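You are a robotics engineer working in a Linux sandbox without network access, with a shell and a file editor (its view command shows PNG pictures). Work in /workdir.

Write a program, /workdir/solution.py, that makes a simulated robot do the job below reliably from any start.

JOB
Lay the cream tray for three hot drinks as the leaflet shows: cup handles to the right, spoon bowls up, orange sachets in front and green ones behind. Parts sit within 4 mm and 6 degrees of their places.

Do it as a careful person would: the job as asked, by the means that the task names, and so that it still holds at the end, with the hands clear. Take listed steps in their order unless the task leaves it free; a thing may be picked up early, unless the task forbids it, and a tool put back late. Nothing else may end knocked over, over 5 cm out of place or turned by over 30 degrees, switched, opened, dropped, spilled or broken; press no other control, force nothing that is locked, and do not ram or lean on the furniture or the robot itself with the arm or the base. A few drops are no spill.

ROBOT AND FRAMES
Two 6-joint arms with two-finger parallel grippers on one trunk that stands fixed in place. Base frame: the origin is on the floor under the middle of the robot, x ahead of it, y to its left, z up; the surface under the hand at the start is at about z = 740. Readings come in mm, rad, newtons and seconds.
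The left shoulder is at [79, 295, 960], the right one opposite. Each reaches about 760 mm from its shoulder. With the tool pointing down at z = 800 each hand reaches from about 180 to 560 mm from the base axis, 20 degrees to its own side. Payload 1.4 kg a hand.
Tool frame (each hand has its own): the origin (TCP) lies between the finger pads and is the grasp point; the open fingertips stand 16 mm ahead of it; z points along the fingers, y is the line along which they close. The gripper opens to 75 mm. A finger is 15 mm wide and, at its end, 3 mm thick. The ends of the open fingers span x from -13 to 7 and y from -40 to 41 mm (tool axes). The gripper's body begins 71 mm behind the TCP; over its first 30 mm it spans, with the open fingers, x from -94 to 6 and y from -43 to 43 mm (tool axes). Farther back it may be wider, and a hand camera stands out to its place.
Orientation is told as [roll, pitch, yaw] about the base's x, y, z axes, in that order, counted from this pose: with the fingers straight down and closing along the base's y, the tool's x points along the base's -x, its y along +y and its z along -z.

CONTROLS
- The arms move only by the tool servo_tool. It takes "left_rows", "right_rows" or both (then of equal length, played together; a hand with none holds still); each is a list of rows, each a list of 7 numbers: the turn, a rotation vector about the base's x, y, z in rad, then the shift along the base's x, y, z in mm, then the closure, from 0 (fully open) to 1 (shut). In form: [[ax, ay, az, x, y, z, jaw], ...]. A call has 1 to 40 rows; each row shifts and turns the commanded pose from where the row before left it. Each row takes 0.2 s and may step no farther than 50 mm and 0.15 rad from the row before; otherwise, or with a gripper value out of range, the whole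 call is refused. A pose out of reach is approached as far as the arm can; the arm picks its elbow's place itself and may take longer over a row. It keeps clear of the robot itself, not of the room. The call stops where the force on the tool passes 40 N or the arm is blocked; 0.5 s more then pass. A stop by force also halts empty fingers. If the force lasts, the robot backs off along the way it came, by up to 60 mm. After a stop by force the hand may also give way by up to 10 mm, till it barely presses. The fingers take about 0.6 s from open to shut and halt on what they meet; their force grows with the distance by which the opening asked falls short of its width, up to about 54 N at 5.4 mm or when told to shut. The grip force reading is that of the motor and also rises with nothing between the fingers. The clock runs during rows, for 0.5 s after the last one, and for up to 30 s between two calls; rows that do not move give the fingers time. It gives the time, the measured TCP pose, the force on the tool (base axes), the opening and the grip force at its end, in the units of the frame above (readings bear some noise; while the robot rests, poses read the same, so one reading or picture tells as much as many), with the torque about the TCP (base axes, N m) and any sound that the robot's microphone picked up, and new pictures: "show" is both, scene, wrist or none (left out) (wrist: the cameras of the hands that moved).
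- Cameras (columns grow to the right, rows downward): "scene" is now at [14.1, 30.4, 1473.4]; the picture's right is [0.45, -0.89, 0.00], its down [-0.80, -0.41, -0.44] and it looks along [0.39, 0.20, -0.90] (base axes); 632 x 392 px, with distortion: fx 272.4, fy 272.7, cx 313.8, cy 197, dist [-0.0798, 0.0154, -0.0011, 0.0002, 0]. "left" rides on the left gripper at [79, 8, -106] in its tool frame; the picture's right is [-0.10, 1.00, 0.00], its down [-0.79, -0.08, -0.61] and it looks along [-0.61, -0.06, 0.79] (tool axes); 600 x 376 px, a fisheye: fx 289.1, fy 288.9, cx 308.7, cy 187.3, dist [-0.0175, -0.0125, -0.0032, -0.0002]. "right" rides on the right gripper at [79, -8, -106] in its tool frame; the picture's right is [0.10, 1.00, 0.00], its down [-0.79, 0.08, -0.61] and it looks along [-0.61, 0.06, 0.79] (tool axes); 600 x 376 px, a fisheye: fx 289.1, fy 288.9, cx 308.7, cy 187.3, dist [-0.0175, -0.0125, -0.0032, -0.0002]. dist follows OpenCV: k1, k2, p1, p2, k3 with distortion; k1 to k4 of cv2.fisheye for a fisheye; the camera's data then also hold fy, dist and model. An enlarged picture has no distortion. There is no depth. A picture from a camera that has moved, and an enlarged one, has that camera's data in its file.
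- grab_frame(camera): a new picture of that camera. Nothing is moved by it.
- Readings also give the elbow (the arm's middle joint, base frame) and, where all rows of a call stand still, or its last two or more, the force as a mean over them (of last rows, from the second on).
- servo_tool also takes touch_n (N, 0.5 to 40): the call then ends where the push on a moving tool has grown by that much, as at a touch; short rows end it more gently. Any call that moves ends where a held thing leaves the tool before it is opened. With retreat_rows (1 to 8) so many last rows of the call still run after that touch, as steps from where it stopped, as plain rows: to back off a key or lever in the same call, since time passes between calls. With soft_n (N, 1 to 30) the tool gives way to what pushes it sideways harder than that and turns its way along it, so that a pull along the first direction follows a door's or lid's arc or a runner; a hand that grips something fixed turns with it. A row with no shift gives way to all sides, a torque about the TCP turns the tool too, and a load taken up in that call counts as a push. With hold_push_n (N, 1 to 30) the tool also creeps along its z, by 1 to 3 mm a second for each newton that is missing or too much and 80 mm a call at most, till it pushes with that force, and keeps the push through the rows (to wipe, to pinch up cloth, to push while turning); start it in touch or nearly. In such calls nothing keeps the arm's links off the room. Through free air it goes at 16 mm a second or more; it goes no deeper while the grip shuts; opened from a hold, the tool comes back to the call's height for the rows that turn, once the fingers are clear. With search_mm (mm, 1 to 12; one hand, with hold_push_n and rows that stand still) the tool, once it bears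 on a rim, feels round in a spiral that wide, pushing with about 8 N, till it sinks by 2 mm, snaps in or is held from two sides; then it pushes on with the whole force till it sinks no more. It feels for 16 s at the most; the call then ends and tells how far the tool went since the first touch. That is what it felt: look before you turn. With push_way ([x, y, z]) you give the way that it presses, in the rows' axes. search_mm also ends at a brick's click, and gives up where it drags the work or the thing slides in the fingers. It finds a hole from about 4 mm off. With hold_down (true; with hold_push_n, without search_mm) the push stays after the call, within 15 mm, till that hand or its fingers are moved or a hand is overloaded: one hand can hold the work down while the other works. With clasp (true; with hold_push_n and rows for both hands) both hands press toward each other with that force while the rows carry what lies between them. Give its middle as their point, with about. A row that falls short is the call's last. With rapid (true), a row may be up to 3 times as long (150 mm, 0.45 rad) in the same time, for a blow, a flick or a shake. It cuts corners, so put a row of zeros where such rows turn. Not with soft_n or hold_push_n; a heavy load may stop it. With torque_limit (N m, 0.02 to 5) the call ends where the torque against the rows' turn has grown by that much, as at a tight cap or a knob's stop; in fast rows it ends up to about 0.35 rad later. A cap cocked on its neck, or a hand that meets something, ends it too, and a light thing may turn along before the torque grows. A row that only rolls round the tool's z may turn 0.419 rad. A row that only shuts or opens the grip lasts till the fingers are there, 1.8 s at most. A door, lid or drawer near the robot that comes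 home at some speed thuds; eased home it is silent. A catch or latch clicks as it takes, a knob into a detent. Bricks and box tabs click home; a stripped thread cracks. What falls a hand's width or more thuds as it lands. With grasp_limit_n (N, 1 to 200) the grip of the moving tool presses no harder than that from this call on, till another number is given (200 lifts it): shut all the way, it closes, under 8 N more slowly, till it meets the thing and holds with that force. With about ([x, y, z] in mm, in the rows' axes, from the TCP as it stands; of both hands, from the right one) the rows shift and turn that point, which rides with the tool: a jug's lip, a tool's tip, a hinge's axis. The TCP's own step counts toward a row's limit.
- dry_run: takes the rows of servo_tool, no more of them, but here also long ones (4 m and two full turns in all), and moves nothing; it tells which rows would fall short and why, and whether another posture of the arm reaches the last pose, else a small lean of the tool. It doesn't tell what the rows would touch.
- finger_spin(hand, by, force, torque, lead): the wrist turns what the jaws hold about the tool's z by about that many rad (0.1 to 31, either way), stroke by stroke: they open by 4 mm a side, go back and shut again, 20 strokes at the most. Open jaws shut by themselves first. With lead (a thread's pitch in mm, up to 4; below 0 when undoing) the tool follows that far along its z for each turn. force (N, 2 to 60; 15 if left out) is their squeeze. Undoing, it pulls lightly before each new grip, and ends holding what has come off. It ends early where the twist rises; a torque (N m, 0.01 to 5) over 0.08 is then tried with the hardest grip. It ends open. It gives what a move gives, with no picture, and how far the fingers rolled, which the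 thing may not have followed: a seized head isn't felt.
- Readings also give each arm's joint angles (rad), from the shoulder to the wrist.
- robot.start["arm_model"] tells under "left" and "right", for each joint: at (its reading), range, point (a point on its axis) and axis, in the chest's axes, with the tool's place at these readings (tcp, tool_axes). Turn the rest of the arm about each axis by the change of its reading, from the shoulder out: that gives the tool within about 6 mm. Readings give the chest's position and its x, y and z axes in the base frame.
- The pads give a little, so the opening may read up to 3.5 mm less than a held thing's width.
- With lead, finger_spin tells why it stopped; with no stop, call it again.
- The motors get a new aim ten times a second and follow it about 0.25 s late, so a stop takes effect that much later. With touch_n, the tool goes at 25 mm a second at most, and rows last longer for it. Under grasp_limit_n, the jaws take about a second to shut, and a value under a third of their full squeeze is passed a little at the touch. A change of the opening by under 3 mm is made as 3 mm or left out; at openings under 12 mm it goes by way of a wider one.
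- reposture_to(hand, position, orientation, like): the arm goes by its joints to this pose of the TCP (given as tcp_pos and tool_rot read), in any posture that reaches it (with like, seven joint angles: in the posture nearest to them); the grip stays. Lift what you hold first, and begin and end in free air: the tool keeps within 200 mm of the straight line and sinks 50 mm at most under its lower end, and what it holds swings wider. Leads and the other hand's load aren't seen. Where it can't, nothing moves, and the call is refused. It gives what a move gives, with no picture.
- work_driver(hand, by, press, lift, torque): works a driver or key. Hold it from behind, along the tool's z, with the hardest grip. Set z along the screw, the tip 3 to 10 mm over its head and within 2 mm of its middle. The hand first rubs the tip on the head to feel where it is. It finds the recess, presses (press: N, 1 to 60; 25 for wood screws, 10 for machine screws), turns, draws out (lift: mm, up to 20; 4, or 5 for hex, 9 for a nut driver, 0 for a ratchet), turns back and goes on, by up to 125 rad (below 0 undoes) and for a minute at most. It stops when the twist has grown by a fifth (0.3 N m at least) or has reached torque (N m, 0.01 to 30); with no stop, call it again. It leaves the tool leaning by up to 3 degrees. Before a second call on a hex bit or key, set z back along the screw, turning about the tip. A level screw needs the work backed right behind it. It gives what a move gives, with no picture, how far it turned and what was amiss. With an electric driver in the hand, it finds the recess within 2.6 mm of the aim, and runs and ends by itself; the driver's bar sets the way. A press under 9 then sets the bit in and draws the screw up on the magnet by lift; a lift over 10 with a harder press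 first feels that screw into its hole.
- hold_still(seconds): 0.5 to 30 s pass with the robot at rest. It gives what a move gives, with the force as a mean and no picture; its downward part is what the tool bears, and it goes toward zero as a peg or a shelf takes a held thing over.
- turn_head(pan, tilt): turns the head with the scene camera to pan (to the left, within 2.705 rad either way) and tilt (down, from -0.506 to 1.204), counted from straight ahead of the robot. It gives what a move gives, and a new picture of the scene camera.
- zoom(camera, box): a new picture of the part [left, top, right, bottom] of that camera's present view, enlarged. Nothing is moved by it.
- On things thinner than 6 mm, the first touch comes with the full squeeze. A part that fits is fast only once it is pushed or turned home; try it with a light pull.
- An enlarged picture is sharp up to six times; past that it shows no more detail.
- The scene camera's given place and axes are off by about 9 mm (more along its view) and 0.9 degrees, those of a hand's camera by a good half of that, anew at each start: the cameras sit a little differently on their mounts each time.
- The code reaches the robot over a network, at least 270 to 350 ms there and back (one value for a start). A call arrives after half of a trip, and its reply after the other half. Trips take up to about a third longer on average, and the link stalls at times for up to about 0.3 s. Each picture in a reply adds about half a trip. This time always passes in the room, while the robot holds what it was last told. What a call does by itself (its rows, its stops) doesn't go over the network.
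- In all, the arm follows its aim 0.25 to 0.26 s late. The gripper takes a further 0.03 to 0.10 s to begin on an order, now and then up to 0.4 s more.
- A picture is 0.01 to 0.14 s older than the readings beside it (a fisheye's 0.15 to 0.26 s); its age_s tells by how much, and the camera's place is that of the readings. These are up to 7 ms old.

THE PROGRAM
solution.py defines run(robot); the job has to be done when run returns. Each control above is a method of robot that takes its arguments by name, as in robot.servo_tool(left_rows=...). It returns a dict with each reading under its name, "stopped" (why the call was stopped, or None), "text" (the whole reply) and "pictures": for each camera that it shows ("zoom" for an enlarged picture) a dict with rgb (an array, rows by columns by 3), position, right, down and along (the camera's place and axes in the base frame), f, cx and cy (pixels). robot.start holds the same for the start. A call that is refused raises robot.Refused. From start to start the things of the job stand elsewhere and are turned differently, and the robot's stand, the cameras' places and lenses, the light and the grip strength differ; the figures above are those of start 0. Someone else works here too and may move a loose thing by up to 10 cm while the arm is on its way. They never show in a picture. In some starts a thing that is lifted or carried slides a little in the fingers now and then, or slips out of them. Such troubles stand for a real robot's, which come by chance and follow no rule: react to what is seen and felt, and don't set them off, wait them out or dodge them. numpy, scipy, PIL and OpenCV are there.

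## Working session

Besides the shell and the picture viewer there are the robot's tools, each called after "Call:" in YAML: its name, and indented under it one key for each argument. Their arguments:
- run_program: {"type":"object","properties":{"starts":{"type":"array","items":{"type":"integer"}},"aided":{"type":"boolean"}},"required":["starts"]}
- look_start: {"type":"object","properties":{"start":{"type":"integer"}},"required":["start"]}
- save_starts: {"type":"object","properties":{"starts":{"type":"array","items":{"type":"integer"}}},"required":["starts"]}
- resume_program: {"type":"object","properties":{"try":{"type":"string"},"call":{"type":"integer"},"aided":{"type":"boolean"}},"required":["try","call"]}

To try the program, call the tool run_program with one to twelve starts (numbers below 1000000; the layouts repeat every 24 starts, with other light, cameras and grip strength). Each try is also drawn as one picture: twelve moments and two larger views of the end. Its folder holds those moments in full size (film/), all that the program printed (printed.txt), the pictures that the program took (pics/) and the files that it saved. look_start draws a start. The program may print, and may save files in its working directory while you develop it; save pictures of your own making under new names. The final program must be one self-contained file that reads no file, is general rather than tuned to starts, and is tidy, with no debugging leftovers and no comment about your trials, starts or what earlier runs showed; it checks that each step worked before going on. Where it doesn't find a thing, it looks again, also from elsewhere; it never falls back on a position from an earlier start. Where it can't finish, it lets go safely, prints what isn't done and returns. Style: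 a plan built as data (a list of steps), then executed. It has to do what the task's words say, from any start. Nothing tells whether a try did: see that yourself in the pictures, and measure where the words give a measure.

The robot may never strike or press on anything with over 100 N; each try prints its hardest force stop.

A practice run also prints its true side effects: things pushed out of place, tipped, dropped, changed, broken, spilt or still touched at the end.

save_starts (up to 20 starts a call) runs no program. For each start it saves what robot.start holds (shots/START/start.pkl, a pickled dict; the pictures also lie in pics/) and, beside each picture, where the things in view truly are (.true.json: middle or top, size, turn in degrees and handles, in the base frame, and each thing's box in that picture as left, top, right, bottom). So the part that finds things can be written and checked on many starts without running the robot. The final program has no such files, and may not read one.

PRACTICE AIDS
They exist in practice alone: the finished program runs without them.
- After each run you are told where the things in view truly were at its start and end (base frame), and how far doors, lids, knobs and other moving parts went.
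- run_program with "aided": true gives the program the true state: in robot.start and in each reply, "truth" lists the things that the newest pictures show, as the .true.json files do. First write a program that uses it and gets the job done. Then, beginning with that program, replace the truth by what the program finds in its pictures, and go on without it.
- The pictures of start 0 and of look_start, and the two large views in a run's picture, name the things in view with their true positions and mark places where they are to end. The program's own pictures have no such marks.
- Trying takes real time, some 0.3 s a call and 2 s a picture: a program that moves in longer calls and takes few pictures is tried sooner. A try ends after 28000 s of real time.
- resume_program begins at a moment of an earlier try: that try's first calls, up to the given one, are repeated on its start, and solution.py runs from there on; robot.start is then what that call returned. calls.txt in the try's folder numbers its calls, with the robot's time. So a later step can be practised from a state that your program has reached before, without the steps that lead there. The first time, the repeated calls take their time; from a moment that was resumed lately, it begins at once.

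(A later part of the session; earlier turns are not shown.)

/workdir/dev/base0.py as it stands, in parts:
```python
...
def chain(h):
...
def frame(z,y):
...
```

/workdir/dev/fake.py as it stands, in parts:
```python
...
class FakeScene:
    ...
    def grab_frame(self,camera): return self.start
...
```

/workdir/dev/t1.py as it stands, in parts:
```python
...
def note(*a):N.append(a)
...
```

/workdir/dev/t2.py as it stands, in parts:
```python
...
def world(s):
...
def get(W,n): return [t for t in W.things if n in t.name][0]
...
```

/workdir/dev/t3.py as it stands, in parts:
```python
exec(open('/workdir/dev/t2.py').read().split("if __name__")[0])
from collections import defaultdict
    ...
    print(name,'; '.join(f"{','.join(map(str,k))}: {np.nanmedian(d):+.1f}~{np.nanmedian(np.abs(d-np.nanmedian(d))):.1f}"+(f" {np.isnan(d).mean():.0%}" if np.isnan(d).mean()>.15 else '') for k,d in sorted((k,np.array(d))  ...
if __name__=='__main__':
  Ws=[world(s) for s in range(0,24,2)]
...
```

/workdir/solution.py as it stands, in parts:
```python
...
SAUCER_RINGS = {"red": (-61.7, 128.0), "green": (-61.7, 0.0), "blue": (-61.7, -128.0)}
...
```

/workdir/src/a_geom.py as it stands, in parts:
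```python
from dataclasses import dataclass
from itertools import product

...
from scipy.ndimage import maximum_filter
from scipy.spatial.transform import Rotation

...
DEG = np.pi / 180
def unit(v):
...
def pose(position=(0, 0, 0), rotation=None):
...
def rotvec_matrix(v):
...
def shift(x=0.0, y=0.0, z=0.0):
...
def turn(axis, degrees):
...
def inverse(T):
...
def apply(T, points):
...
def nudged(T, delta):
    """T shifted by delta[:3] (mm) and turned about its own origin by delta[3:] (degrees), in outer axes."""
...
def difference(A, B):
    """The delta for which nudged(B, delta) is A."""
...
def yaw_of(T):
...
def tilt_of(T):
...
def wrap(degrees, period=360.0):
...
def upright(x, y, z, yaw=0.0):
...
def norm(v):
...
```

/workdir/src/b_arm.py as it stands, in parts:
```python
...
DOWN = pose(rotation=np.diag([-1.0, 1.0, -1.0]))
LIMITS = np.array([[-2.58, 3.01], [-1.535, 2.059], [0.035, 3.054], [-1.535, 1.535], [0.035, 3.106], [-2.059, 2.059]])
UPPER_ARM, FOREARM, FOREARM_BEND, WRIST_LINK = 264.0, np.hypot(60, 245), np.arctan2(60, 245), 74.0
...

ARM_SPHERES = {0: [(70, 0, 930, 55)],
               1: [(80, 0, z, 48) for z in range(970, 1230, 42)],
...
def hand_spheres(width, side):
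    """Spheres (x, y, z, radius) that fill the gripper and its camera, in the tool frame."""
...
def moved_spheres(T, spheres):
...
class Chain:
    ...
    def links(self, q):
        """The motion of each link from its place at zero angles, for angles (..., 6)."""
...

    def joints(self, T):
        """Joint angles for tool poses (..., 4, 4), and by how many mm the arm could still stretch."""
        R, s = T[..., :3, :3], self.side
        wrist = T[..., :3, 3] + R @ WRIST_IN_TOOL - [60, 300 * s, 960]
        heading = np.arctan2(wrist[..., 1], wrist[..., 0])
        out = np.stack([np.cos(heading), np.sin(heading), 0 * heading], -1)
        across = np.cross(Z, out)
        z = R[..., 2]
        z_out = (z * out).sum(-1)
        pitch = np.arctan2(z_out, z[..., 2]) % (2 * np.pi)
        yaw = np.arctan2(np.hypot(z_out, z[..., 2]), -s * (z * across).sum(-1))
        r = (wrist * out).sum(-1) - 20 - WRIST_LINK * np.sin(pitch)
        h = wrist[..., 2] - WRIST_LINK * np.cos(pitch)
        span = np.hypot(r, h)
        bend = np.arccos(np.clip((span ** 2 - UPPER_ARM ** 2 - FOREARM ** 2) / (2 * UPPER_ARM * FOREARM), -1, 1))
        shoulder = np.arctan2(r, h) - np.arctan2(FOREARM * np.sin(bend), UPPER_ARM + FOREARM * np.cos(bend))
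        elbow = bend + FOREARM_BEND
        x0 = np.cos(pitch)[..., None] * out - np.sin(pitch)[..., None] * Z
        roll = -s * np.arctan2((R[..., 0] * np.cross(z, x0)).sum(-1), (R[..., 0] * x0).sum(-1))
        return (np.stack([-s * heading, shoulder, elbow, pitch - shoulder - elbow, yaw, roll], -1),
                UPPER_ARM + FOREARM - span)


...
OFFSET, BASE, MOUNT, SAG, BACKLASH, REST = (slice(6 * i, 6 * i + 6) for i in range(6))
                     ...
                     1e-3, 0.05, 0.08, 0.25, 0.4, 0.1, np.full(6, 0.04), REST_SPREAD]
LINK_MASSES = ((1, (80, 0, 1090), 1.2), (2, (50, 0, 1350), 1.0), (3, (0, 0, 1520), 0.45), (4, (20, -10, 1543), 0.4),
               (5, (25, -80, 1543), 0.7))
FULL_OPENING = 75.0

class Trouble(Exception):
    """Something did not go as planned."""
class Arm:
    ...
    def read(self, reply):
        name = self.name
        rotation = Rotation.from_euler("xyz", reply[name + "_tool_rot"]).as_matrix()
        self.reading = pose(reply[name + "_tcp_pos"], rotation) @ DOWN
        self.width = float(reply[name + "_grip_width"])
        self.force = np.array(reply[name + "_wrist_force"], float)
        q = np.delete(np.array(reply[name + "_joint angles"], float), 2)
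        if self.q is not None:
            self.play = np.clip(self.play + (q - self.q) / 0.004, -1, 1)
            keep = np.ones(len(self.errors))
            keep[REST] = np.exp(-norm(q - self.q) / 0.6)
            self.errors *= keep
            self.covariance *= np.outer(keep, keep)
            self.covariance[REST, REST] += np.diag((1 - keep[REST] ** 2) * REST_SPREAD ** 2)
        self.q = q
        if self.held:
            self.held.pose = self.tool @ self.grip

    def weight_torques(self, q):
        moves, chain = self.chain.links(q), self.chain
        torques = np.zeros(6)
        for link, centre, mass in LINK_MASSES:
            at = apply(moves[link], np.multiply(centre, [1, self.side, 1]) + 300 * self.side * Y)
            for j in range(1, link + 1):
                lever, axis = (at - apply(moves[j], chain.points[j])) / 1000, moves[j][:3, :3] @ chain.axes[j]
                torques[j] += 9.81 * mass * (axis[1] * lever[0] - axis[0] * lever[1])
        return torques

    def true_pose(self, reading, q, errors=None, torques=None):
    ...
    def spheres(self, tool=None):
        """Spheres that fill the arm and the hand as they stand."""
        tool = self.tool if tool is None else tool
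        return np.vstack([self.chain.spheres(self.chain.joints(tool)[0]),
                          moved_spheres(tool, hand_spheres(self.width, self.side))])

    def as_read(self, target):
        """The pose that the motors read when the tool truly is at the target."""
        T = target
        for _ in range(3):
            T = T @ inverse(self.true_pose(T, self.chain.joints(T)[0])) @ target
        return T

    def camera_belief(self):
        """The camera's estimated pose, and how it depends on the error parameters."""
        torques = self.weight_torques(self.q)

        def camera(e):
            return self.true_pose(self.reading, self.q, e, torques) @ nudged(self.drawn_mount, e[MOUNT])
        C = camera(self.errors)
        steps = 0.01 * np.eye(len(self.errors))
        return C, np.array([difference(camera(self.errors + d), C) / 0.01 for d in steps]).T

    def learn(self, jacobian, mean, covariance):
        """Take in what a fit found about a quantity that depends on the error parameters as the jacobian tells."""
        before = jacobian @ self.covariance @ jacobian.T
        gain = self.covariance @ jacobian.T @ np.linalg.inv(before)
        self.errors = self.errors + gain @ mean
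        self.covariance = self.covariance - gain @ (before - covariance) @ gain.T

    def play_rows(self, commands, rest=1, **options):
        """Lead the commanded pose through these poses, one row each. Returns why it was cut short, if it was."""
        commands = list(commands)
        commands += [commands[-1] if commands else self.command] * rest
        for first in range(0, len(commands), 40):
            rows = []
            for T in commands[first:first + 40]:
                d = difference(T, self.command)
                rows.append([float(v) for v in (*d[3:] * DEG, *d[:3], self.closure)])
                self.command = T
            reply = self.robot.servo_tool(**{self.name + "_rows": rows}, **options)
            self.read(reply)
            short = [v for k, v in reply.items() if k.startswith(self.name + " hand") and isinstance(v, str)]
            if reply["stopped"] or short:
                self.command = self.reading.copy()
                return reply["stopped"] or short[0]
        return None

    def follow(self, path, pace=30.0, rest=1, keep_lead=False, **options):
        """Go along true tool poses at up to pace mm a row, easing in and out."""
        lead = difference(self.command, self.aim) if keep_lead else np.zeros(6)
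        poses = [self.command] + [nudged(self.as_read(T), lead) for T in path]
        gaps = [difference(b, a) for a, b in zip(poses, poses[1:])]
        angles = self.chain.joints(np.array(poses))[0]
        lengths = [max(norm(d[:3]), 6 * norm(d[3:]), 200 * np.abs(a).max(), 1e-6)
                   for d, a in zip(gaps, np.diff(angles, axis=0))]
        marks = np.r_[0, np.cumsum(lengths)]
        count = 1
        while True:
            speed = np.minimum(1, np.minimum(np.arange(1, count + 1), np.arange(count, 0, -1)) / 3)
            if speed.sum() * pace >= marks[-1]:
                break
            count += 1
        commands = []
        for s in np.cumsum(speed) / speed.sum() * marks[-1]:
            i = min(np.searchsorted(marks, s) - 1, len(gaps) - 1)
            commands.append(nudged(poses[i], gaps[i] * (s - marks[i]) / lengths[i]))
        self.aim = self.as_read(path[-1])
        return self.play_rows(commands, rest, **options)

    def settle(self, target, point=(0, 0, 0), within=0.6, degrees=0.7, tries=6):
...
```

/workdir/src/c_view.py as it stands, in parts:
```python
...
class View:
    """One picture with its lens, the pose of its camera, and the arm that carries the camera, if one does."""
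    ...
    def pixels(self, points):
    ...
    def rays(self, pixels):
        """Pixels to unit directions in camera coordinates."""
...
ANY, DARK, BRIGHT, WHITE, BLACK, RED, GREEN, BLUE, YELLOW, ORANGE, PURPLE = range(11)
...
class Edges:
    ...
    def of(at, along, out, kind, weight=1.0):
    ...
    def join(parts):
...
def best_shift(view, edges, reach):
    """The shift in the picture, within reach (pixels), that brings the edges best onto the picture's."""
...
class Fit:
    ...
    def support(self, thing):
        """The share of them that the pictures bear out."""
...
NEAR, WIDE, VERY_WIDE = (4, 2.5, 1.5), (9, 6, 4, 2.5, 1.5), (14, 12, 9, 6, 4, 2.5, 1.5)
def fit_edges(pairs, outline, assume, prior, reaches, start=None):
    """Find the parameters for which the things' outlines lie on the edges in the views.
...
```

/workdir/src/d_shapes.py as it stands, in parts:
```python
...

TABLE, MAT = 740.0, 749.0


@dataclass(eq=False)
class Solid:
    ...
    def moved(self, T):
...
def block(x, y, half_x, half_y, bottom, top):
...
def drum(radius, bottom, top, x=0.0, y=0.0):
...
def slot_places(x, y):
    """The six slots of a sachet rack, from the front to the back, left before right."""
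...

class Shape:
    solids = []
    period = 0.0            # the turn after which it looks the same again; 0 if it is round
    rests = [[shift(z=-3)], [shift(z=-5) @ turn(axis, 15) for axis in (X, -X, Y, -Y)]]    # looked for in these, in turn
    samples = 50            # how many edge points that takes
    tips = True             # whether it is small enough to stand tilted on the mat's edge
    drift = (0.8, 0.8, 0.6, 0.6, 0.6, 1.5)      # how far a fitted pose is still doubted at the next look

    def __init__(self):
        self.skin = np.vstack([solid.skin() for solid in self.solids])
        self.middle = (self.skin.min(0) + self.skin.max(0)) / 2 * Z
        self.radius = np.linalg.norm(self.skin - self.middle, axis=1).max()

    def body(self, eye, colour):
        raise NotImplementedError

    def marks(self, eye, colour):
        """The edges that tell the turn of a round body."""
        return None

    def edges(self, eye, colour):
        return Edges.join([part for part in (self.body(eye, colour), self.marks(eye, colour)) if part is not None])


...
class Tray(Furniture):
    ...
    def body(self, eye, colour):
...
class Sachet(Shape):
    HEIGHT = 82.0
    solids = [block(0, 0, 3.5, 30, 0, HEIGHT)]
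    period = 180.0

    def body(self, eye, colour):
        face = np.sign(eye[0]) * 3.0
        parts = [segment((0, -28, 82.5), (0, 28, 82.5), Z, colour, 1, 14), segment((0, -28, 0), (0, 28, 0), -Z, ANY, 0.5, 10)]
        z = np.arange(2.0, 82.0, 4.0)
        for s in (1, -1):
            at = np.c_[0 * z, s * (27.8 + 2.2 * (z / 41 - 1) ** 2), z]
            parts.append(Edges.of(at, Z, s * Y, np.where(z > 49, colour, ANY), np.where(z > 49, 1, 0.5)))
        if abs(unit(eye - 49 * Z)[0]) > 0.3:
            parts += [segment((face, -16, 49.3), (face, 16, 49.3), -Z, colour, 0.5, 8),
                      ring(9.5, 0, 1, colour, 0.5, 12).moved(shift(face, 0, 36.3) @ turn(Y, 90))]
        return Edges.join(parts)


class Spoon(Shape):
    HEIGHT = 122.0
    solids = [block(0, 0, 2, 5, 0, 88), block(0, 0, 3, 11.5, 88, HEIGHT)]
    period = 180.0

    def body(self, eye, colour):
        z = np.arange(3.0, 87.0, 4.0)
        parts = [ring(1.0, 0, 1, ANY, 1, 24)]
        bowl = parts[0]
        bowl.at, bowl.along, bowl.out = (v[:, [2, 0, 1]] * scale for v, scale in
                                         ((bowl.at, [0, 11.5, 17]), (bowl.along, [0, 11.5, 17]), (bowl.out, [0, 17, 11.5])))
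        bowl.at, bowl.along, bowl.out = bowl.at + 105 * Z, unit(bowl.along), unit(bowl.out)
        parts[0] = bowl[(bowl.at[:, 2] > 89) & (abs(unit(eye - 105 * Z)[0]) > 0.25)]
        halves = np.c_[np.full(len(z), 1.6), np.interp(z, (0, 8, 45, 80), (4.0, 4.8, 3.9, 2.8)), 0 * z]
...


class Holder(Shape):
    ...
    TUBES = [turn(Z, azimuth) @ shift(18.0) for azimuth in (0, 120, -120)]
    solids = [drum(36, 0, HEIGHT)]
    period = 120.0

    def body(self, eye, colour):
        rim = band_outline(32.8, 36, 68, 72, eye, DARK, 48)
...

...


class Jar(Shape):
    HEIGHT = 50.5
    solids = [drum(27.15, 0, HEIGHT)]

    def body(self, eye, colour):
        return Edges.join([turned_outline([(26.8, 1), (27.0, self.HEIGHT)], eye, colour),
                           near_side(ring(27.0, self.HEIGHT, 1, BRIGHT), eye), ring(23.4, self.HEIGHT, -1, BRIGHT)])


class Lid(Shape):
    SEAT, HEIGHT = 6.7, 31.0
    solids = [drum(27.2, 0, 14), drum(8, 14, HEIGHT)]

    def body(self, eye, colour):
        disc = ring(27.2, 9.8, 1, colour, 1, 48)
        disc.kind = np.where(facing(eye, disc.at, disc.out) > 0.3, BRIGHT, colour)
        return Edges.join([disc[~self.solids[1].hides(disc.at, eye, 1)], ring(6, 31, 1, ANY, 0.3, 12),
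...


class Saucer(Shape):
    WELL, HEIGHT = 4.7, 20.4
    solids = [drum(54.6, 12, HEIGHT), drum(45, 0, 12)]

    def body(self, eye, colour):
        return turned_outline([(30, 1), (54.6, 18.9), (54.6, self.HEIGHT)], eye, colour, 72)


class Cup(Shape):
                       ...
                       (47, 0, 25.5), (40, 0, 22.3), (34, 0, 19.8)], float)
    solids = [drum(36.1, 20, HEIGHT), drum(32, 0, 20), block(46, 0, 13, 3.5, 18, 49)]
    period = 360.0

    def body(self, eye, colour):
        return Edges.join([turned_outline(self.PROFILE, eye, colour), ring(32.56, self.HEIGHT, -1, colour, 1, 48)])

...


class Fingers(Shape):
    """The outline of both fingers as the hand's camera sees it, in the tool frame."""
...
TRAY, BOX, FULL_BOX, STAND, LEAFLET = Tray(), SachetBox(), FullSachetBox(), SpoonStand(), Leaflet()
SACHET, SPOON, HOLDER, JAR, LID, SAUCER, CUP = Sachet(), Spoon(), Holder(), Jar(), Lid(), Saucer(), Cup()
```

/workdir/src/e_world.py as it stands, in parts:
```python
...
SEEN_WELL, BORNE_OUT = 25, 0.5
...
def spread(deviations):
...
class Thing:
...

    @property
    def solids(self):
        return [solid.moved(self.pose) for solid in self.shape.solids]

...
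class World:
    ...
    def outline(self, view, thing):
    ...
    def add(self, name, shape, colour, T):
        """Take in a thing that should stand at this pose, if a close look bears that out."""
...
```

```bash
cd /workdir
python3 - <<'EOF'
s=open('src/b_arm.py').read()
s=s.replace('''        """Joint angles for tool poses (..., 4, 4), and by how many mm the arm could still stretch."""''','''        """Joint angles for tool poses (..., 4, 4); for one out of reach the elbow is straight."""''')
s=s.replace('''        return (np.stack([-s * heading, shoulder, elbow, pitch - shoulder - elbow, yaw, roll], -1),
                UPPER_ARM + FOREARM - span)''','''        return np.stack([-s * heading, shoulder, elbow, pitch - shoulder - elbow, yaw, roll], -1)''')
s=s.replace("LIMITS = np.array([[-2.58, 3.01], [-1.535, 2.059], [0.035, 3.054], [-1.535, 1.535], [0.035, 3.106], [-2.059, 2.059]])","LIMITS = np.array([[-2.3, 2.3], [-1.45, 1.97], [0.5, 2.95], [-1.46, 1.46], [0.3, 2.84], [-1.98, 1.98]])")
a=s.index("    def weight_torques");b=s.index("    @property\n    def mount")
s=s[:a]+'''    def base(self, errors):
        foot = shift(60, 300 * self.side, 960)
        return nudged(foot, errors[BASE]) @ inverse(foot)

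    def bending(self, errors, torques):
        return DEG * (errors[OFFSET] + errors[SAG] * torques + errors[BACKLASH] * self.play)

    def true_pose(self, errors, torques):
        T = self.base(errors) @ self.chain.tool(self.q + self.bending(errors, torques))
        return nudged(T @ inverse(self.chain.tool(self.q)) @ self.reading, errors[REST])

    def angles(self, T):
        """The angles that the motors read when the tool truly is at these poses."""
        q = self.chain.joints(inverse(self.base(self.errors)) @ T)
        return q - self.bending(self.errors, self.chain.weight_torques(q))

    def tool_at(self, q):
        return self.base(self.errors) @ self.chain.tool(q + self.bending(self.errors, self.chain.weight_torques(q)))

'''+s[b:]
s=s.replace('''    def joints(self, T):''','''    def weight_torques(self, q):
        moves, torques = self.links(q), np.zeros(np.shape(q))
        for link, centre, mass in LINK_MASSES:
            at = apply(moves[link], np.multiply(centre, [1, self.side, 1]) + 300 * self.side * Y)
            for j in range(1, link + 1):
                lever, axis = (at - apply(moves[j], self.points[j])) / 1000, moves[j][..., :3, :3] @ self.axes[j]
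                torques[..., j] += 9.81 * mass * (axis[..., 1] * lever[..., 0] - axis[..., 0] * lever[..., 1])
        return torques

    def joints(self, T):''')
lm=s[s.index("LINK_MASSES = "):s.index("FULL_OPENING = 75.0")]
s=s.replace(lm,'').replace("ARM_SPHERES = {0",lm+"ARM_SPHERES = {0")
s=s.replace('''        self.q = q
        if self.held:
            self.held.pose = self.tool @ self.grip
''','''        self.q = q
        self.update()

    def update(self):
        self.tool = self.true_pose(self.errors, self.chain.weight_torques(self.q))
        if self.held:
            self.held.pose = self.tool @ self.grip
''')
s=s.replace("self.chain.spheres(self.chain.joints(tool)[0])","self.chain.spheres(self.chain.joints(tool))")
a=s.index("    def as_read");b=s.index("    def camera_belief")
s=s[:a]+'''    def as_read(self, target):
        """The pose that the motors read when the tool truly is at the target."""
        return self.chain.tool(self.angles(nudged(target, -self.errors[REST])))

'''+s[b:]
s=s.replace("torques = self.weight_torques(self.q)\n\n        def camera","torques = self.chain.weight_torques(self.q)\n\n        def camera").replace("self.true_pose(self.reading, self.q, e, torques)","self.true_pose(e, torques)")
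s=s.replace("gain @ (before - covariance) @ gain.T\n","gain @ (before - covariance) @ gain.T\n        self.update()\n")
a=s.index("    def play_rows")
s=s[:a]+'''    def play_rows(self, commands, rest=1, **options):
        """Lead the commanded pose through these poses, one row each."""
        commands = list(commands)
        commands += [commands[-1] if commands else self.command] * rest
        for first in range(0, len(commands), 40):
            rows = []
            for T in commands[first:first + 40]:
                d = difference(T, self.command)
                rows.append([float(v) for v in (*d[3:] * DEG, *d[:3], self.closure)])
                self.command = T
            reply = self.robot.servo_tool(**{self.name + "_rows": rows}, **options)
            self.read(reply)
            short = [v for k, v in reply.items() if k.startswith(self.name + " hand") and isinstance(v, str)]
            if reply["stopped"] or short:
                self.command = self.reading.copy()
                raise Trouble(f"the {self.name} arm stopped: {reply['stopped'] or short[0]}")

    def follow(self, poses, pace, rest=1, **options):
        """Lead the commanded pose along these poses at up to pace mm a row, easing in and out."""
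        poses = [self.command, *poses]
        gaps = [difference(b, a) for a, b in zip(poses, poses[1:])]
        turns = np.abs(np.diff(self.chain.joints(np.array(poses)), axis=0)).max(1)
        lengths = [max(norm(d[:3]), 6 * norm(d[3:]), 200 * a, 1e-6) for d, a in zip(gaps, turns)]
        marks, speeds = np.r_[0, np.cumsum(lengths)], np.zeros(0)
        while speeds.sum() * pace < marks[-1]:
            rising = np.arange(len(speeds) + 1) + 1
            speeds = np.minimum(1, np.minimum(rising, rising[::-1]) / 3)
        commands = []
        for s in np.cumsum(speeds) / speeds.sum() * marks[-1]:
            i = min(np.searchsorted(marks, s) - 1, len(gaps) - 1)
            commands.append(nudged(poses[i], gaps[i] * (s - marks[i]) / lengths[i]))
        self.play_rows(commands, rest, **options)

    def swing(self, q, pace=36.0):
        """Go to these angles of the motors, all joints together."""
        start = self.chain.joints(self.command)
        self.follow(self.chain.tool(start + np.linspace(0, 1, 13)[1:, None] * (q - start)), pace)

    def miss(self, target, point=(0, 0, 0)):
        """What this point of the tool still lacks of its place when the tool is at the target."""
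        return difference(target @ shift(*point), self.tool @ shift(*point))

    def step(self, target, pace=8.0, gain=1.0, **options):
        """The soft joints trail their command: move it on by what the tool still lacks of the target."""
        lack = difference(self.as_read(target), self.as_read(self.tool))
        self.follow([nudged(self.command, gain * lack)], pace, **options)

    def settle(self, target, point=(0, 0, 0), within=0.7, tries=4):
        for _ in range(tries):
            miss = self.miss(target, point)
            if norm(miss[:2]) < within and abs(miss[2]) < 2 * within and norm(miss[3:]) < 1.5 * within:
                break
            self.step(target, gain=0.8)

    def open_to(self, width):
        self.closure = float(np.clip(1 - width / FULL_OPENING, 0, 1))
        if abs(self.width - width) > 2:
            self.play_rows([], 3)

    def squeeze(self, newtons):
        self.closure = 1.0
        self.play_rows([], 5, grasp_limit_n=newtons)

'''
open('src/b_arm.py','w').write(s)

s=open('src/e_world.py').read()
s+='''    def hand_view(self, arm):
        reply = self.robot.grab_frame(camera=arm.name)
        arm.read(reply)
        return View(reply["pictures"][arm.name], arm.tool @ arm.mount, arm)

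    def look_at_fingers(self, view):
        """Learn how the camera sits on the hand."""
        arm = view.arm
        fingers, mount = Thing("fingers", Fingers(arm.width), pose=np.eye(4)), arm.mount
        edges, view.pose = fingers.shape.body(None, ANY), mount

        def assume(x):
            view.pose = nudged(mount, x)
        start = np.r_[mount[:3, :2] @ best_shift(view, edges, 30) * -0.42, 0, 0, 0]
        fit = fit_edges([(view, fingers)], lambda *_: edges, assume, arm.covariance[MOUNT, MOUNT], WIDE, start)
        note("fingers", fit.x, fit.support(fingers))
        if fit.support(fingers) > BORNE_OUT:
            arm.learn(np.eye(len(arm.errors))[MOUNT], fit.x, fit.covariance)
        view.pose = arm.tool @ arm.mount

    def look(self, arm, things=(), helpers=(), extra=(), view=None):
        """Fit the hand, these things and what it holds to a picture of its camera and any of the head's.

        Helpers are fitted too but need not show. Returns the things that the pictures do not bear out; unless there
        are none, nothing is learnt.
        """
        view = view or self.hand_view(arm)
        things = [*things, *([arm.held] if arm.held else [])]
        loose = [*things, *helpers]
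        camera, jacobian = arm.camera_belief()
        doubt = jacobian @ arm.covariance @ jacobian.T
        before, attempts = [(thing.pose, thing.covariance) for thing in loose], []
        if arm.held:
            arm.held.covariance = spread(arm.held.shape.play)
        for boldly in (False, True):
            view.pose, start = camera, np.zeros(6 + 6 * len(loose))
            for thing, (T, _) in zip(loose, before):
                thing.pose = T
            if boldly:
                self.guess_shifts(view, things, start)
            fit = self.fit([view, *extra], loose, VERY_WIDE if boldly else WIDE, [self.tray], doubt, start)
            supports = {thing: fit.support(thing) if fit.seen(thing) >= (10 if thing in things else 80) else None
                        for thing in (*things, self.tray)}
            known = [support for support in supports.values() if support is not None]
            attempts.append((np.mean(known or [0]), fit, supports, view.pose, [thing.pose for thing in loose]))
            if min(known or [0]) > 0.65:
                break
        _, fit, supports, view.pose, poses = max(attempts, key=lambda attempt: attempt[0])
        missed = [thing for thing, support in supports.items() if support is not None and support < 0.42]
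        note("look", arm.name, fit.x[:6], [(t.name, round(fit.support(t), 2), int(fit.seen(t))) for t in fit.tally],
             [np.round(d, 1) for d in fit.x[6:].reshape(-1, 6)[:len(things)]], len(attempts))
        record(self, view, extra, loose, poses)
        if missed:
            for thing, (T, covariance) in zip(loose, before):
                thing.pose, thing.covariance = T, covariance
            return missed
        for i, (thing, T) in enumerate(zip(loose, poses), 1):
            thing.pose = T
            thing.covariance = fit.covariance[6 * i:6 * i + 6, 6 * i:6 * i + 6] + spread(thing.shape.drift)
        if arm.held:
            arm.grip = arm.mount @ inverse(view.pose) @ arm.held.pose
        arm.learn(jacobian, fit.x[:6], fit.covariance[:6, :6])
        return []

    def guess_shifts(self, view, things, start):
        """Where a fit from the believed poses fails, begin it from the best shift of each outline in the picture."""
        arm = view.arm
        for i, thing in enumerate([self.tray, *things]):
            edges = self.outline(view, thing).moved(thing.pose)
            if len(edges) < (10 if i else 80):
                continue
            middle = view.pixels(edges.at).mean(0)
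            seen, expected = view.rays([middle + best_shift(view, edges, 22 if i else 40), middle]) @ view.pose[:3, :3].T
            distance = norm(edges.at.mean(0) - view.pose[:3, 3])
            if i == 0:
                start[3:6] = np.cross(seen, expected) / DEG
            elif thing is arm.held:
                start[6 * i:6 * i + 3] = distance * (seen - expected) @ arm.tool[:3, :3]
                thing.covariance = 4 * thing.covariance
            else:
                start[6 * i:6 * i + 3] = distance * (rotvec_matrix(start[3:6] * DEG) @ seen - expected)
                thing.covariance = thing.covariance + spread((6, 6, 2, 3, 3, 4) if thing.shape.tips else (6, 6, 0, 0, 0, 2))

'''
open('src/e_world.py','w').write(s)
open('src/a_geom.py','a').write('''def record(*things):
    pass

''')

s=open('src/d_shapes.py').read()
s=s.replace('''class Shape:
    solids = []''','''def pinch(azimuth, lean):
    """A tool that closes level. Its camera looks toward the azimuth, and its fingers lean that way."""
    return turn(Z, azimuth) @ turn(Y, -lean) @ DOWN


def tip_at(point, tool):
    """The tool, so turned, with the middle between its fingertips at the point."""
    return pose(point) @ tool @ shift(z=-FINGERTIP)


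def rim_grasps(radius, height, depth, flare):
    """Grasps with one finger on each side of a round wall, which flares outward by so many degrees."""
    grasps = []
    for way, lean in product((90, -90), range(-30, 51, 10)):
        along = 0.6 * depth * np.tan(lean * DEG) + 3.0 + 0.07 * abs(lean) * (lean < 0)
        wall = shift(radius, 0, height) @ turn(Y, flare) @ turn(Z, way)
        grasps.append(wall @ tip_at((along - 6.0, 0, -depth), pinch(0, lean)))
    return grasps


def all_round(grasps):
    return [turn(Z, azimuth) @ grasp for grasp in grasps for azimuth in range(0, 360, 15)]


class Shape:
    solids = []
    grasps = []             # tool poses in its frame
    width, gap, squeeze = 0.0, 0.0, 0.0         # where it is gripped; how far the fingers open; newtons
    depth = 0.0             # how far the fingers go along it
    play = (2.0, 0.8, 2.0, 2.0, 4.0, 3.0)       # how far it may shift and turn in the fingers, in tool axes''')
s=s.replace("TABLE, MAT = 740.0, 749.0\n","TABLE, MAT = 740.0, 749.0\nFINGERTIP = 15.5\n")
s=s.replace('''    solids = [block(0, 0, 3.5, 30, 0, HEIGHT)]
''','''    solids = [block(0, 0, 3.5, 30, 0, HEIGHT)]
    grasps = [turn(Z, way) @ shift(offset, 0, height) @ pinch(0, lean) for way in (90, -90)
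              for lean in range(-60, 71, 10) for offset, height in ((0, 69), (-11, 70), (11, 70), (-18, 72))]
    width, gap, squeeze, depth = 7.0, 17.0, 10.0, 30.0
    play = (2.0, 0.4, 2.0, 0.7, 3.0, 1.0)
''')
s=s.replace('''block(0, 0, 3, 11.5, 88, HEIGHT)]
''','''block(0, 0, 3, 11.5, 88, HEIGHT)]
    grasps = [turn(Z, way) @ tip_at((9 * np.sin(lean * DEG), 0, height - 9 * np.cos(lean * DEG)), pinch(0, lean))
              for way in (90, -90) for height, leans in ((105, range(-90, 91, 10)), (60, SIDEWAYS), (68, SIDEWAYS), (76, SIDEWAYS))
              for lean in leans]
    width, gap, squeeze, depth = 4.0, 20.0, 15.0, 26.0
    play = (1.5, 0.5, 1.5, 1.0, 3.0, 2.0)
''').replace("class Spoon(Shape):","SIDEWAYS = (-90, -80, -70, -60, 60, 70, 80, 90)\n\n\nclass Spoon(Shape):")
s=s.replace('''    solids = [drum(36, 0, HEIGHT)]
''','''    solids = [drum(36, 0, HEIGHT)]
    grasps = all_round(rim_grasps(34.4, HEIGHT, 11, 0))
    width, gap, squeeze, depth = 3.2, 20.0, 25.0, 13.0
''')
s=s.replace('''    solids = [drum(27.15, 0, HEIGHT)]
''','''    solids = [drum(27.15, 0, HEIGHT)]
    grasps = all_round([shift(z=37) @ pinch(0, lean) @ shift(z=-3) for lean in range(-20, 51, 10)])
    width, gap, squeeze, depth = 54.2, 67.0, 20.0, 28.0
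''')
s=s.replace('''drum(8, 14, HEIGHT)]
''','''drum(8, 14, HEIGHT)]
    grasps = all_round([tip_at((5 * np.sin(lean * DEG), 0, 17 + 5 * abs(np.sin(lean * DEG))), pinch(0, lean))
                        for lean in range(-20, 41, 10)])
    width, gap, squeeze, depth = 16.0, 32.0, 15.0, 15.0
''')
s=s.replace('''drum(45, 0, 12)]
''','''drum(45, 0, 12)]
    grasps = all_round([shift(54.6, 0, 19.4) @ turn(Y, 55) @ tip_at((0, 0, -14), pinch(way, 0) @ shift(2.5)) for way in (90, -90)])
    width, gap, squeeze, depth = 2.5, 13.0, 30.0, 14.0
''')
s=s.replace('''block(46, 0, 13, 3.5, 18, 49)]
''','''block(46, 0, 13, 3.5, 18, 49)]
    grasps = [grasp for grasp in all_round(rim_grasps(34.3, HEIGHT, 17, 5)) if grasp[0, 3] < 18]
    width, gap, squeeze, depth = 3.5, 20.0, 30.0, 19.0
''')
s=s.replace("        self.radius = np.linalg","        self.grasps = np.array(self.grasps)\n        self.radius = np.linalg")
open('src/d_shapes.py','w').write(s)
EOF
cat > src/f_plan.py <<'EOF'

# ------------------------------------------------------------------ choosing grasps and ways

PARKED = {"left": np.array([-1.7, .25, 1.55, 1.34, 1.57, 0]), "right": np.array([-1.2, .25, 1.55, 1.34, 1.57, 0])}
TRUNK = drum(70, 860, 1600, -20, 0)
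HOVER, ROOMY = 24.0, 20.0


@dataclass(eq=False)
class Place:
    """Where a thing is to stand: on what, at which pose in that one's frame, and under how high a rim."""
    support: Thing
    pose: np.ndarray
    rim: float = 0.0
    lift: float = 35.0      # how far above it the thing is clear of all that stands round it
    period: float = 0.0     # the turn after which it is right again; 0 if any turn is

    def poses(self):
        return self.support.pose @ self.pose @ np.array([turn(Z, yaw) for yaw in np.arange(0, 360, self.period or 15.0)])

    def error(self, thing):
        """By how many mm and degrees the thing is off."""
        T = inverse(self.support.pose @ self.pose) @ thing.pose
        twist = abs(wrap(yaw_of(T), self.period)) if self.period else 0.0
        return norm(apply(T, thing.shape.middle) - thing.shape.middle), float(np.hypot(tilt_of(T), twist))


class Room:
    """The solids and spheres that a moving arm has to keep clear of."""

    def __init__(self, solids, spheres=np.zeros((0, 4)), floor=MAT):
        self.solids, self.spheres, self.floor = solids, spheres, floor

    def clearance(self, spheres):
        """The least gap for each set of spheres (..., n, 4), up to ROOMY mm."""
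        flat = spheres.reshape(-1, 4)
        centres, gaps = flat[:, :3], np.minimum(flat[:, 2] - flat[:, 3] - self.floor, ROOMY)
        for solid in self.solids:
            reach = np.abs(solid.frame[:3, :3]) @ solid.half + ROOMY
            near = np.flatnonzero((np.abs(centres - solid.frame[:3, 3]) < reach + flat[:, 3:]).all(1))
            gaps[near] = np.minimum(gaps[near], solid.distance(centres[near]) - flat[near, 3])
        if len(self.spheres):
            gaps = np.minimum(gaps, (cdist(centres, self.spheres[:, :3]) - self.spheres[:, 3]).min(1) - flat[:, 3])
        return gaps.reshape(spheres.shape[:-1]).min(-1)


def padded_hand(arm, width):
    """The hand's spheres, grown by what is doubtful about their places: more, the farther from the fingertips."""
    spheres = hand_spheres(width, arm.side)
    spheres[:, 3] += np.clip(-spheres[:, 2] / 25 - 0.5, 0, 4)
    return spheres


def padded_arm(arm, tools):
    return arm.chain.spheres(arm.chain.joints(tools))[..., 1:, :] + [0, 0, 0, 6]


def strain(q):
    """The cost of postures: it grows near the joints' limits and is endless beyond them."""
    slack = np.minimum(q - LIMITS[:, 0], LIMITS[:, 1] - q)
    cost = (np.maximum(1 - slack / [.3, .3, .5, .15, .6, .3], 0) ** 2).sum(-1)
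    return np.where(slack.min(-1) > 0, 2.5 * cost, np.inf)


def crowding(gap):
    return np.where(gap > 1.5, (np.maximum(9 - gap, 0) / 3.2) ** 2, np.inf)


def raised(tools, height):
    return shift(z=height) @ tools


def backed_off(tools, distance):
    """The tools moved back out of a grasp: upward, as far as that lies in the plane of the fingers."""
    closing = tools[..., :3, 1]
    way = unit(Z - closing * closing[..., 2:])
    way = unit(way - tools[..., :3, 2] * (np.abs(tools[..., 2, 2:3]) < 0.55) * 9)
    return pose(way * distance) @ tools


class Planner:
    def __init__(self, world):
        self.world = world

    def room(self, but, floor=MAT, arm=None):
        return Room([TRUNK, *self.world.solids(but)], *([arm.spheres()] if arm else []), floor=floor)

    def costs(self, arm, thing, tools, lift, floor=MAT):
        """The cost of taking or leaving the thing with each of these tool poses."""
        shape, flat = thing.shape, tools.reshape(-1, 4, 4)
        _, first, index = np.unique(np.round(flat.reshape(-1, 16) + 0.0013, 2), axis=0, return_index=True, return_inverse=True)
        flat = flat[first]
        poses = np.array([flat, raised(flat, lift), backed_off(flat, shape.depth + HOVER)])
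        cost = strain(arm.angles(poses)).max(0) + (np.arccos(np.clip(-flat[:, 2, 2], -1, 1)) / (35 * DEG)) ** 2
        usable = np.flatnonzero(np.isfinite(cost))
        if len(usable):
            room, poses = self.room([thing], floor), poses[:, usable]
            shut, wide = padded_hand(arm, shape.width), padded_hand(arm, shape.gap)
            gaps = [room.clearance(moved_spheres(T, hand)) for T, hand in
                    ((poses[0], wide), (poses[0], shut), (poses[1], shut), (poses[2], wide), (backed_off(poses[0], 15), wide))]
            gaps.append(room.clearance(padded_arm(arm, poses)).min(0))
            cost[usable] += crowding(np.min(gaps, axis=0))
        return cost[index.ravel()].reshape(tools.shape[:-2])

    def taking(self, arm, thing, lift):
        floor = min(MAT, apply(thing.pose, thing.shape.skin)[:, 2].min() + 2 * np.sin(tilt_of(thing.pose) * DEG) * 9)
        return self.costs(arm, thing, thing.pose @ thing.shape.grasps, lift, floor) + thing.shape.awkwardness

    def leaving(self, arm, thing, place, grasps):
        """Costs by the place's turn and the grasp."""
        return self.costs(arm, thing, place.poses()[:, None] @ grasps, place.lift)

    def direct(self, thing, lift, place):
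        """The cost, arm and grasp of the best way to bring the thing to the place in one go."""
        best = np.inf, None, None
        for arm in self.world.arms:
            cost = self.taking(arm, thing, lift)
            usable = np.flatnonzero(np.isfinite(cost))
            if len(usable):
                cost = cost[usable] + self.leaving(arm, thing, place, thing.shape.grasps[usable]).min(0)
                best = min(best, (cost.min(), arm, thing.shape.grasps[usable[cost.argmin()]]), key=lambda b: b[0])
        return best

    def route(self, thing, lift, place, stations):
        """The arm, grasp and place of the next move: straight to the place if that goes well, else to a station."""
        best = *self.direct(thing, lift, place), place
        here = thing.pose
        for station in stations if best[0] > 9 else ():
            cost, arm, grasp = self.direct(thing, lift, station)
            for T in station.poses()[::1 if station.period else 24] if cost + 4 < best[0] else ():
                thing.pose = T
                onward = self.direct(thing, station.lift, place)[0]
                thing.pose = here
                if cost + onward + 4 < best[0]:
                    best = cost + onward + 4, arm, grasp, station
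        note("route", thing.name, round(best[0], 1), best[1] and best[1].name, best[3] is place)
        return best

    def handover(self, thing, lift, place):
        """The cost, giving arm and grasp of the best way to pass the thing from hand to hand."""
        grasps, options = thing.shape.grasps, []
        for giver, taker in (self.world.arms, self.world.arms[::-1]):
            first, second = self.taking(giver, thing, lift), self.leaving(taker, thing, place, grasps).min(0)
            for i in np.argsort(first)[:24]:
                if np.isfinite(first[i]):
                    pairs = first[i] + second + self.meeting(giver, grasps[i], taker, thing, second)
                    options += [(pairs[j], giver, taker, i, j) for j in np.argsort(pairs)[:2] if np.isfinite(pairs[j])]
        best = np.inf, None, None
        for cost, giver, taker, i, j in sorted(options, key=lambda option: option[0])[:10]:
            if cost < best[0]:
                cost += self.meeting_pose(giver, grasps[i], taker, grasps[j], thing)[0]
                best = min(best, (cost, giver, grasps[i]), key=lambda b: b[0])
        return best

    def meeting(self, giver, grasp, taker, thing, costs):
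        """The cost of each of the taker's grasps beside the giver's hand."""
        shape, usable = thing.shape, np.isfinite(costs)
        tools, result = shape.grasps[usable], np.full(len(costs), np.inf)
        if usable.any():
            room = Room([], moved_spheres(grasp, padded_hand(giver, shape.width + 6)), -np.inf)
            hands = moved_spheres(np.array([tools, tools @ shift(z=-25)]), padded_hand(taker, shape.width + 6))
            result[usable] = crowding(0.5 * room.clearance(hands).min(0) - 2)
        return result

    def meeting_pose(self, giver, first, taker, second, thing):
        """The cost and the pose of the thing in the air at which both hands hold it best."""
        turns = np.array([turn(Z, yaw) @ turn(Y, pitch) @ turn(X, roll) @ shift(z=-85)
                          for yaw in range(0, 360, 15) for pitch in (-30, 0, 30) for roll in range(-90, 91, 15)])
        spots = np.array([shift(x, y, z) for x in (330, 390) for y in (-70, 0, 70) for z in (MAT + 190, MAT + 240)])
        poses = (spots[:, None] @ turns).reshape(-1, 4, 4)
        cost = 1.5 * np.abs(unit(self.world.scene.pose[:3, 3] - poses[:, :3, 3]) * poses[:, :3, 0]).sum(1) * -1 + 1.5
        for arm, grasp in product((giver, taker), (None,)):
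            grasp = first if arm is giver else second
            for back in (0, 60):
                usable = np.isfinite(cost)
                cost[usable] += 0.5 * strain(arm.angles(poses[usable] @ grasp @ shift(z=-back)))
        room = self.room([thing])
        for i in np.argsort(cost)[:60]:
            if np.isfinite(cost[i]):
                tools = poses[i] @ first, poses[i] @ second
                arms = [padded_arm(arm, T) for arm, T in zip((giver, taker), tools)]
                hands = [moved_spheres(T, padded_hand(arm, 20)) for arm, T in zip((giver, taker), tools)]
                if (room.clearance(np.vstack(arms + hands)) >= ROOMY
                        and Room([], np.vstack([arms[0], hands[0]])).clearance(arms[1]) >= ROOMY
                        and Room([], hands[1]).clearance(arms[0]) >= ROOMY):
                    return cost[i], poses[i]
        return np.inf, None

    def way(self, arm, goal, margin=ROOMY):
        """Angles through which the arm can swing to these, clear of everything."""
        other = next(a for a in self.world.arms if a is not arm)
        room = self.room([arm.held], arm=other)
        hand = padded_hand(arm, arm.width)
        if arm.held:
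            hand = np.vstack([hand, np.pad(apply(arm.grip, arm.held.shape.skin), ((0, 0), (0, 1)))])
        hand[:, 3] += margin - ROOMY

        def clearance(q):
            tools = arm.tool_at(q)
            gap = np.minimum(room.clearance(moved_spheres(tools, hand)), room.clearance(padded_arm(arm, tools)))
            if arm.held and arm.held.shape.full:
                gap = np.where((tools @ arm.grip)[..., 2, 2] > np.cos(24 * DEG), gap, -np.inf)
            return gap, tools[..., :3, 3]

        nodes = np.array([arm.q, goal, *self.waypoints(arm, arm.q), *self.waypoints(arm, goal)])
        nodes = np.vstack([nodes[:2], nodes[2:][np.isfinite(strain(nodes[2:]))]])
        gaps, _ = clearance(nodes)
        keep = (gaps >= ROOMY) | (np.arange(len(nodes)) < 2)
        nodes, gaps = nodes[keep], gaps[keep]
        lengths = cdist(nodes * [1, 1, 1, .5, .5, .3], nodes * [1, 1, 1, .5, .5, .3]) + 0.25

        def passable(i, j):
            q = nodes[i] + np.linspace(0, 1, int(14 * lengths[i, j]) + 5)[:, None] * (nodes[j] - nodes[i])
            gap, at = clearance(q)
            ends = [gaps[k] - 2 + 0.12 * np.linalg.norm(at - at[end], axis=1) for k, end in ((i, 0), (j, -1))]
            return (gap >= np.minimum(ROOMY - 2, np.minimum(*ends))).all()

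        queue, reached = [(0.0, 0.0, [0])], set()
        while queue:
            _, length, path = heappop(queue)
            if path[-1] in reached or len(path) > 1 and not passable(*path[-2:]):
                continue
            if path[-1] == 1:
                return nodes[path[1:]]
            reached.add(path[-1])
            for j in set(range(len(nodes))) - reached:
                further = length + lengths[path[-1], j]
                heappush(queue, (further + (j != 1) * lengths[j, 1], further, path + [j]))
        raise Trouble(f"no free way for the {arm.name} arm")

    @staticmethod
    def waypoints(arm, q):
        """Postures above, behind and beside this one."""
        tool = arm.tool_at(q)
        out = unit((tool[:3, 3] - [60, 300 * arm.side, 0]) * [1, 1, 0])
        poses = [pose(up * Z - back * out) @ tool for up, back in
                 ((25, 0), (50, 0), (90, 0), (140, 0), (40, 30), (80, 50), (130, 70), (180, 120), (110, -60), (0, 50))]
        poses += [tool @ shift(z=-back) for back in (40, 90)]
        high = [np.r_[q[0] + swerve, shoulder, elbow, wrist, yaw, q[5]] for swerve in (-0.4, 0, 0.4)
                for shoulder, elbow, wrist, yaw in ((.25, 1.55, 1.34, 1.57), (.45, 1.25, 1.3, 1.57), (.1, 1.6, .9, q[4]))]
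        return [*arm.angles(np.array(poses)), *high]

EOF
python3 - <<'EOF'
s=open('/workdir/src/a_geom.py').read()
s=s.replace("from itertools","from heapq import heappop, heappush\nfrom itertools").replace("from scipy.spatial.transform","from scipy.spatial.distance import cdist\nfrom scipy.spatial.transform")
open('/workdir/src/a_geom.py','w').write(s)
s=open('/workdir/src/d_shapes.py').read()
s=s.replace("    depth = 0.0             # how far the fingers go along it\n","    depth = 0.0             # how far the fingers go along it\n    awkwardness = 0.0       # the cost of each grasp as such\n    full = False            # whether it would spill\n")
s=s.replace("    width, gap, squeeze, depth = 54.2, 67.0, 20.0, 28.0\n","    width, gap, squeeze, depth = 54.2, 67.0, 20.0, 28.0\n    full = True\n")
s=s.replace("    width, gap, squeeze, depth = 7.0, 17.0, 10.0, 30.0\n","    width, gap, squeeze, depth = 7.0, 17.0, 10.0, 30.0\n    awkwardness = np.array([(grasp[1, 3] / 14) ** 2 for grasp in grasps])\n")
open('/workdir/src/d_shapes.py','w').write(s)
EOF
cat > dev/t4.py <<'EOF'
exec(open('/workdir/dev/t2.py').read().split("if __name__")[0])
def steps(W):
    T=W.tray;g=lambda n:get(W,n);out=[];box=g('box')
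    S=[t for t in W.things if t.shape is SACHET];slots=slot_places(*TRAY.RACK)
    return S,slots
def desc(thing,G):
    T=thing.pose@G;return f'l{np.degrees(np.arccos(-T[2,2])):.0f}'
if __name__=='__main__':
  for s in map(int,sys.argv[1:]):
    W=world(s);P=Planner(W);T=W.tray;g=lambda n:get(W,n);out=[];t0=time.time();box=g('box')
    def free(pl): return all(norm(t.pose[:3,3]-pl.poses()[0][:3,3])>15 for t in W.things if t.shape.tips)
    def do(t,lift,pl,st=()):
        o=t.name.replace(' ','')[:1]+t.name.split()[-1][:3]+':'
        for k in range(2):
            c,arm,G,p=P.route(t,lift,pl,[x for x in st if free(x)])
            if not np.isfinite(c): o+='FAIL';t.pose=pl.poses()[0];break
            o+=f'{arm.name[0]}{desc(t,G)}/{c:.0f}';cs=P.leaving(arm,t,p,G[None])[:,0];t.pose=p.poses()[cs.argmin()];lift=p.lift
            if p is pl: break
            o+='>'
        out.append(o)
    S=[t for t in W.things if t.shape is SACHET];slots=[Place(T,shift(x,y,TRAY.FLOOR),33.4,92,360) for x,y in slot_places(*TRAY.RACK)];bs=[Place(box,shift(x,y,4),33.8,92,360) for x,y in slot_places(0,0)]
    for k in (5,3,1,4,2,0) if os.environ.get('O')=='1' else (4,2,0,5,3,1):
        c=('orange','purple','green')[k//2];t=max([t for t in S if c in t.name],key=lambda t:t.pose[1,3]);S.remove(t);do(t,92,slots[k],slots+bs)
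    rings=[Place(T,shift(*xy,TRAY.FLOOR),2.1) for xy in TRAY.SAUCER_RINGS.values()]
    h=g('holder');do(h,35,Place(T,shift(*TRAY.HOLDER_RING,TRAY.FLOOR),6.2,35,120),rings)
    for t,tube in zip([t for t in W.things if t.shape is SPOON],HOLDER.TUBES):
        pl=Place(h,tube@shift(z=3),54,82,180);c,arm,G=P.direct(t,57,pl);c2,a2,G2=P.handover(t,57,pl)
        out.append(f'sp:{c:.0f}|{c2:.0f}'+(f'{desc(t,G2)}z{(G2@[0,0,6.5,1])[2]:.0f}' if a2 else 'FAIL'));t.pose=pl.poses()[0]
    for c in ('white','yellow'): do(g(c+' jar'),35,Place(T,shift(*TRAY.JAR_RINGS[c],TRAY.FLOOR),6.1),rings)
    for c in ('white','yellow'): do(g(c+' lid'),35,Place(g(c+' jar'),shift(z=JAR.HEIGHT-LID.SEAT),6.7),rings)
    for c,r in zip(('red','green','blue'),rings): do(g(c+' saucer'),35,r)
    for c in ('red','green','blue'):
        t=g(c+' cup');st=[Place(Thing('',TRAY,pose=np.eye(4)),upright(*x.pose[:3,3]),0,35,45) for x in W.things if x.shape is CUP]+[Place(x,shift(z=4.7),2.7,35,45) for x in W.things if x.shape is SAUCER and c not in x.name]
        do(t,35,Place(T,shift(*TRAY.SAUCER_RINGS[c],TRAY.FLOOR+4.7)@turn(Z,-90),2.7,40,360),st)
    print(s,round(time.time()-t0),' '.join(out),flush=True)
EOF
(python3 dev/t4.py 0 1 2 3 > /tmp/a.txt 2>&1 &) ; timeout 575 python3 dev/t4.py 13 18 19 21 > /tmp/b.txt 2>&1; sleep 5; cat /tmp/a.txt /tmp/b.txt
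```

```text
0 5 gsac:ll20/3 psac:ll40/10 osac:ll30/4 gsac:ll40/6 psac:ll30/5 osac:ll50/8 hhol:FAIL sp:4|infFAIL sp:6|infFAIL sp:inf|16l70z76 wjar:ll1/0 yjar:rl29/2 wlid:ll9/0 ylid:ll10/0 rsau:ll40/6 gsau:FAIL bsau:FAIL rcup:ll4/0 gcup:ll5/0 bcup:ll5/0
1 8 gsac:FAIL psac:FAIL osac:ll60/15>ll0/1 gsac:rl20/27>ll60/16 psac:rl20/15>ll50/9 osac:FAIL hhol:ll52/4 sp:inf|infFAIL sp:inf|infFAIL sp:inf|infFAIL wjar:ll10/1 yjar:rl30/2 wlid:ll20/1 ylid:ll30/1 rsau:ll55/9 gsau:ll55/9 bsau:FAIL rcup:ll6/0 gcup:ll6/0 bcup:ll5/0
2 9 gsac:ll30/4 psac:ll40/10 osac:ll40/5 gsac:rl10/7>ll30/2 psac:ll40/7 osac:rl20/9>ll30/4 hhol:ll20/1 sp:9|infFAIL sp:7|infFAIL sp:inf|infFAIL wjar:ll4/0 yjar:rl30/1 wlid:ll10/0 ylid:ll10/0 rsau:ll55/10 gsau:FAIL bsau:FAIL rcup:ll11/0 gcup:ll6/0 bcup:ll5/0
3 9 gsac:ll30/7 psac:ll50/13>ll0/1 osac:ll40/7 gsac:rl20/8>ll40/3 psac:ll50/8 osac:rl20/12>ll30/5 hhol:ll50/5 sp:inf|infFAIL sp:9|8l60z60 sp:inf|infFAIL wjar:ll0/0 yjar:rl30/1 wlid:ll0/0 ylid:ll10/0 rsau:ll40/6 gsau:FAIL bsau:FAIL rcup:ll11/0 gcup:ll6/0 bcup:ll5/0
13 5 gsac:ll60/22>ll40/8 psac:FAIL osac:FAIL gsac:FAIL psac:FAIL osac:FAIL hhol:ll22/1 sp:inf|infFAIL sp:inf|infFAIL sp:inf|infFAIL wjar:ll19/5 yjar:rl30/1 wlid:ll30/1 ylid:rl29/1 rsau:ll54/8 gsau:ll54/11 bsau:FAIL rcup:ll6/1 gcup:rl11/1 bcup:rl4/0
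18 8 gsac:ll50/8 psac:ll60/13 osac:ll60/10 gsac:rl0/10>ll50/5 psac:rl40/11>ll10/2 osac:rl40/8 hhol:ll29/1 sp:inf|infFAIL sp:inf|infFAIL sp:inf|infFAIL wjar:ll10/1 yjar:rl10/0 wlid:ll10/1 ylid:rl10/0 rsau:ll41/5 gsau:FAIL bsau:FAIL rcup:ll6/0 gcup:rl20/1 bcup:rl5/0
19 8 gsac:FAIL psac:FAIL osac:ll50/10>ll0/1 gsac:FAIL psac:ll50/11 osac:FAIL hhol:FAIL sp:inf|infFAIL sp:9|8l60z68 sp:inf|infFAIL wjar:ll1/0 yjar:rl40/3 wlid:ll10/0 ylid:ll20/1 rsau:ll54/9 gsau:FAIL bsau:FAIL rcup:ll11/0 gcup:ll6/0 bcup:ll5/0
21 8 gsac:ll20/4 psac:ll40/11>ll0/1 osac:ll30/4 gsac:ll40/7 psac:ll40/5 osac:ll50/9 hhol:FAIL sp:4|infFAIL sp:6|7l60z68 sp:inf|16l70z76 wjar:ll30/2 yjar:rl50/8 wlid:ll10/0 ylid:ll1/0 rsau:ll55/10 gsau:FAIL bsau:FAIL rcup:ll4/0 gcup:ll5/0 bcup:ll4/0
```

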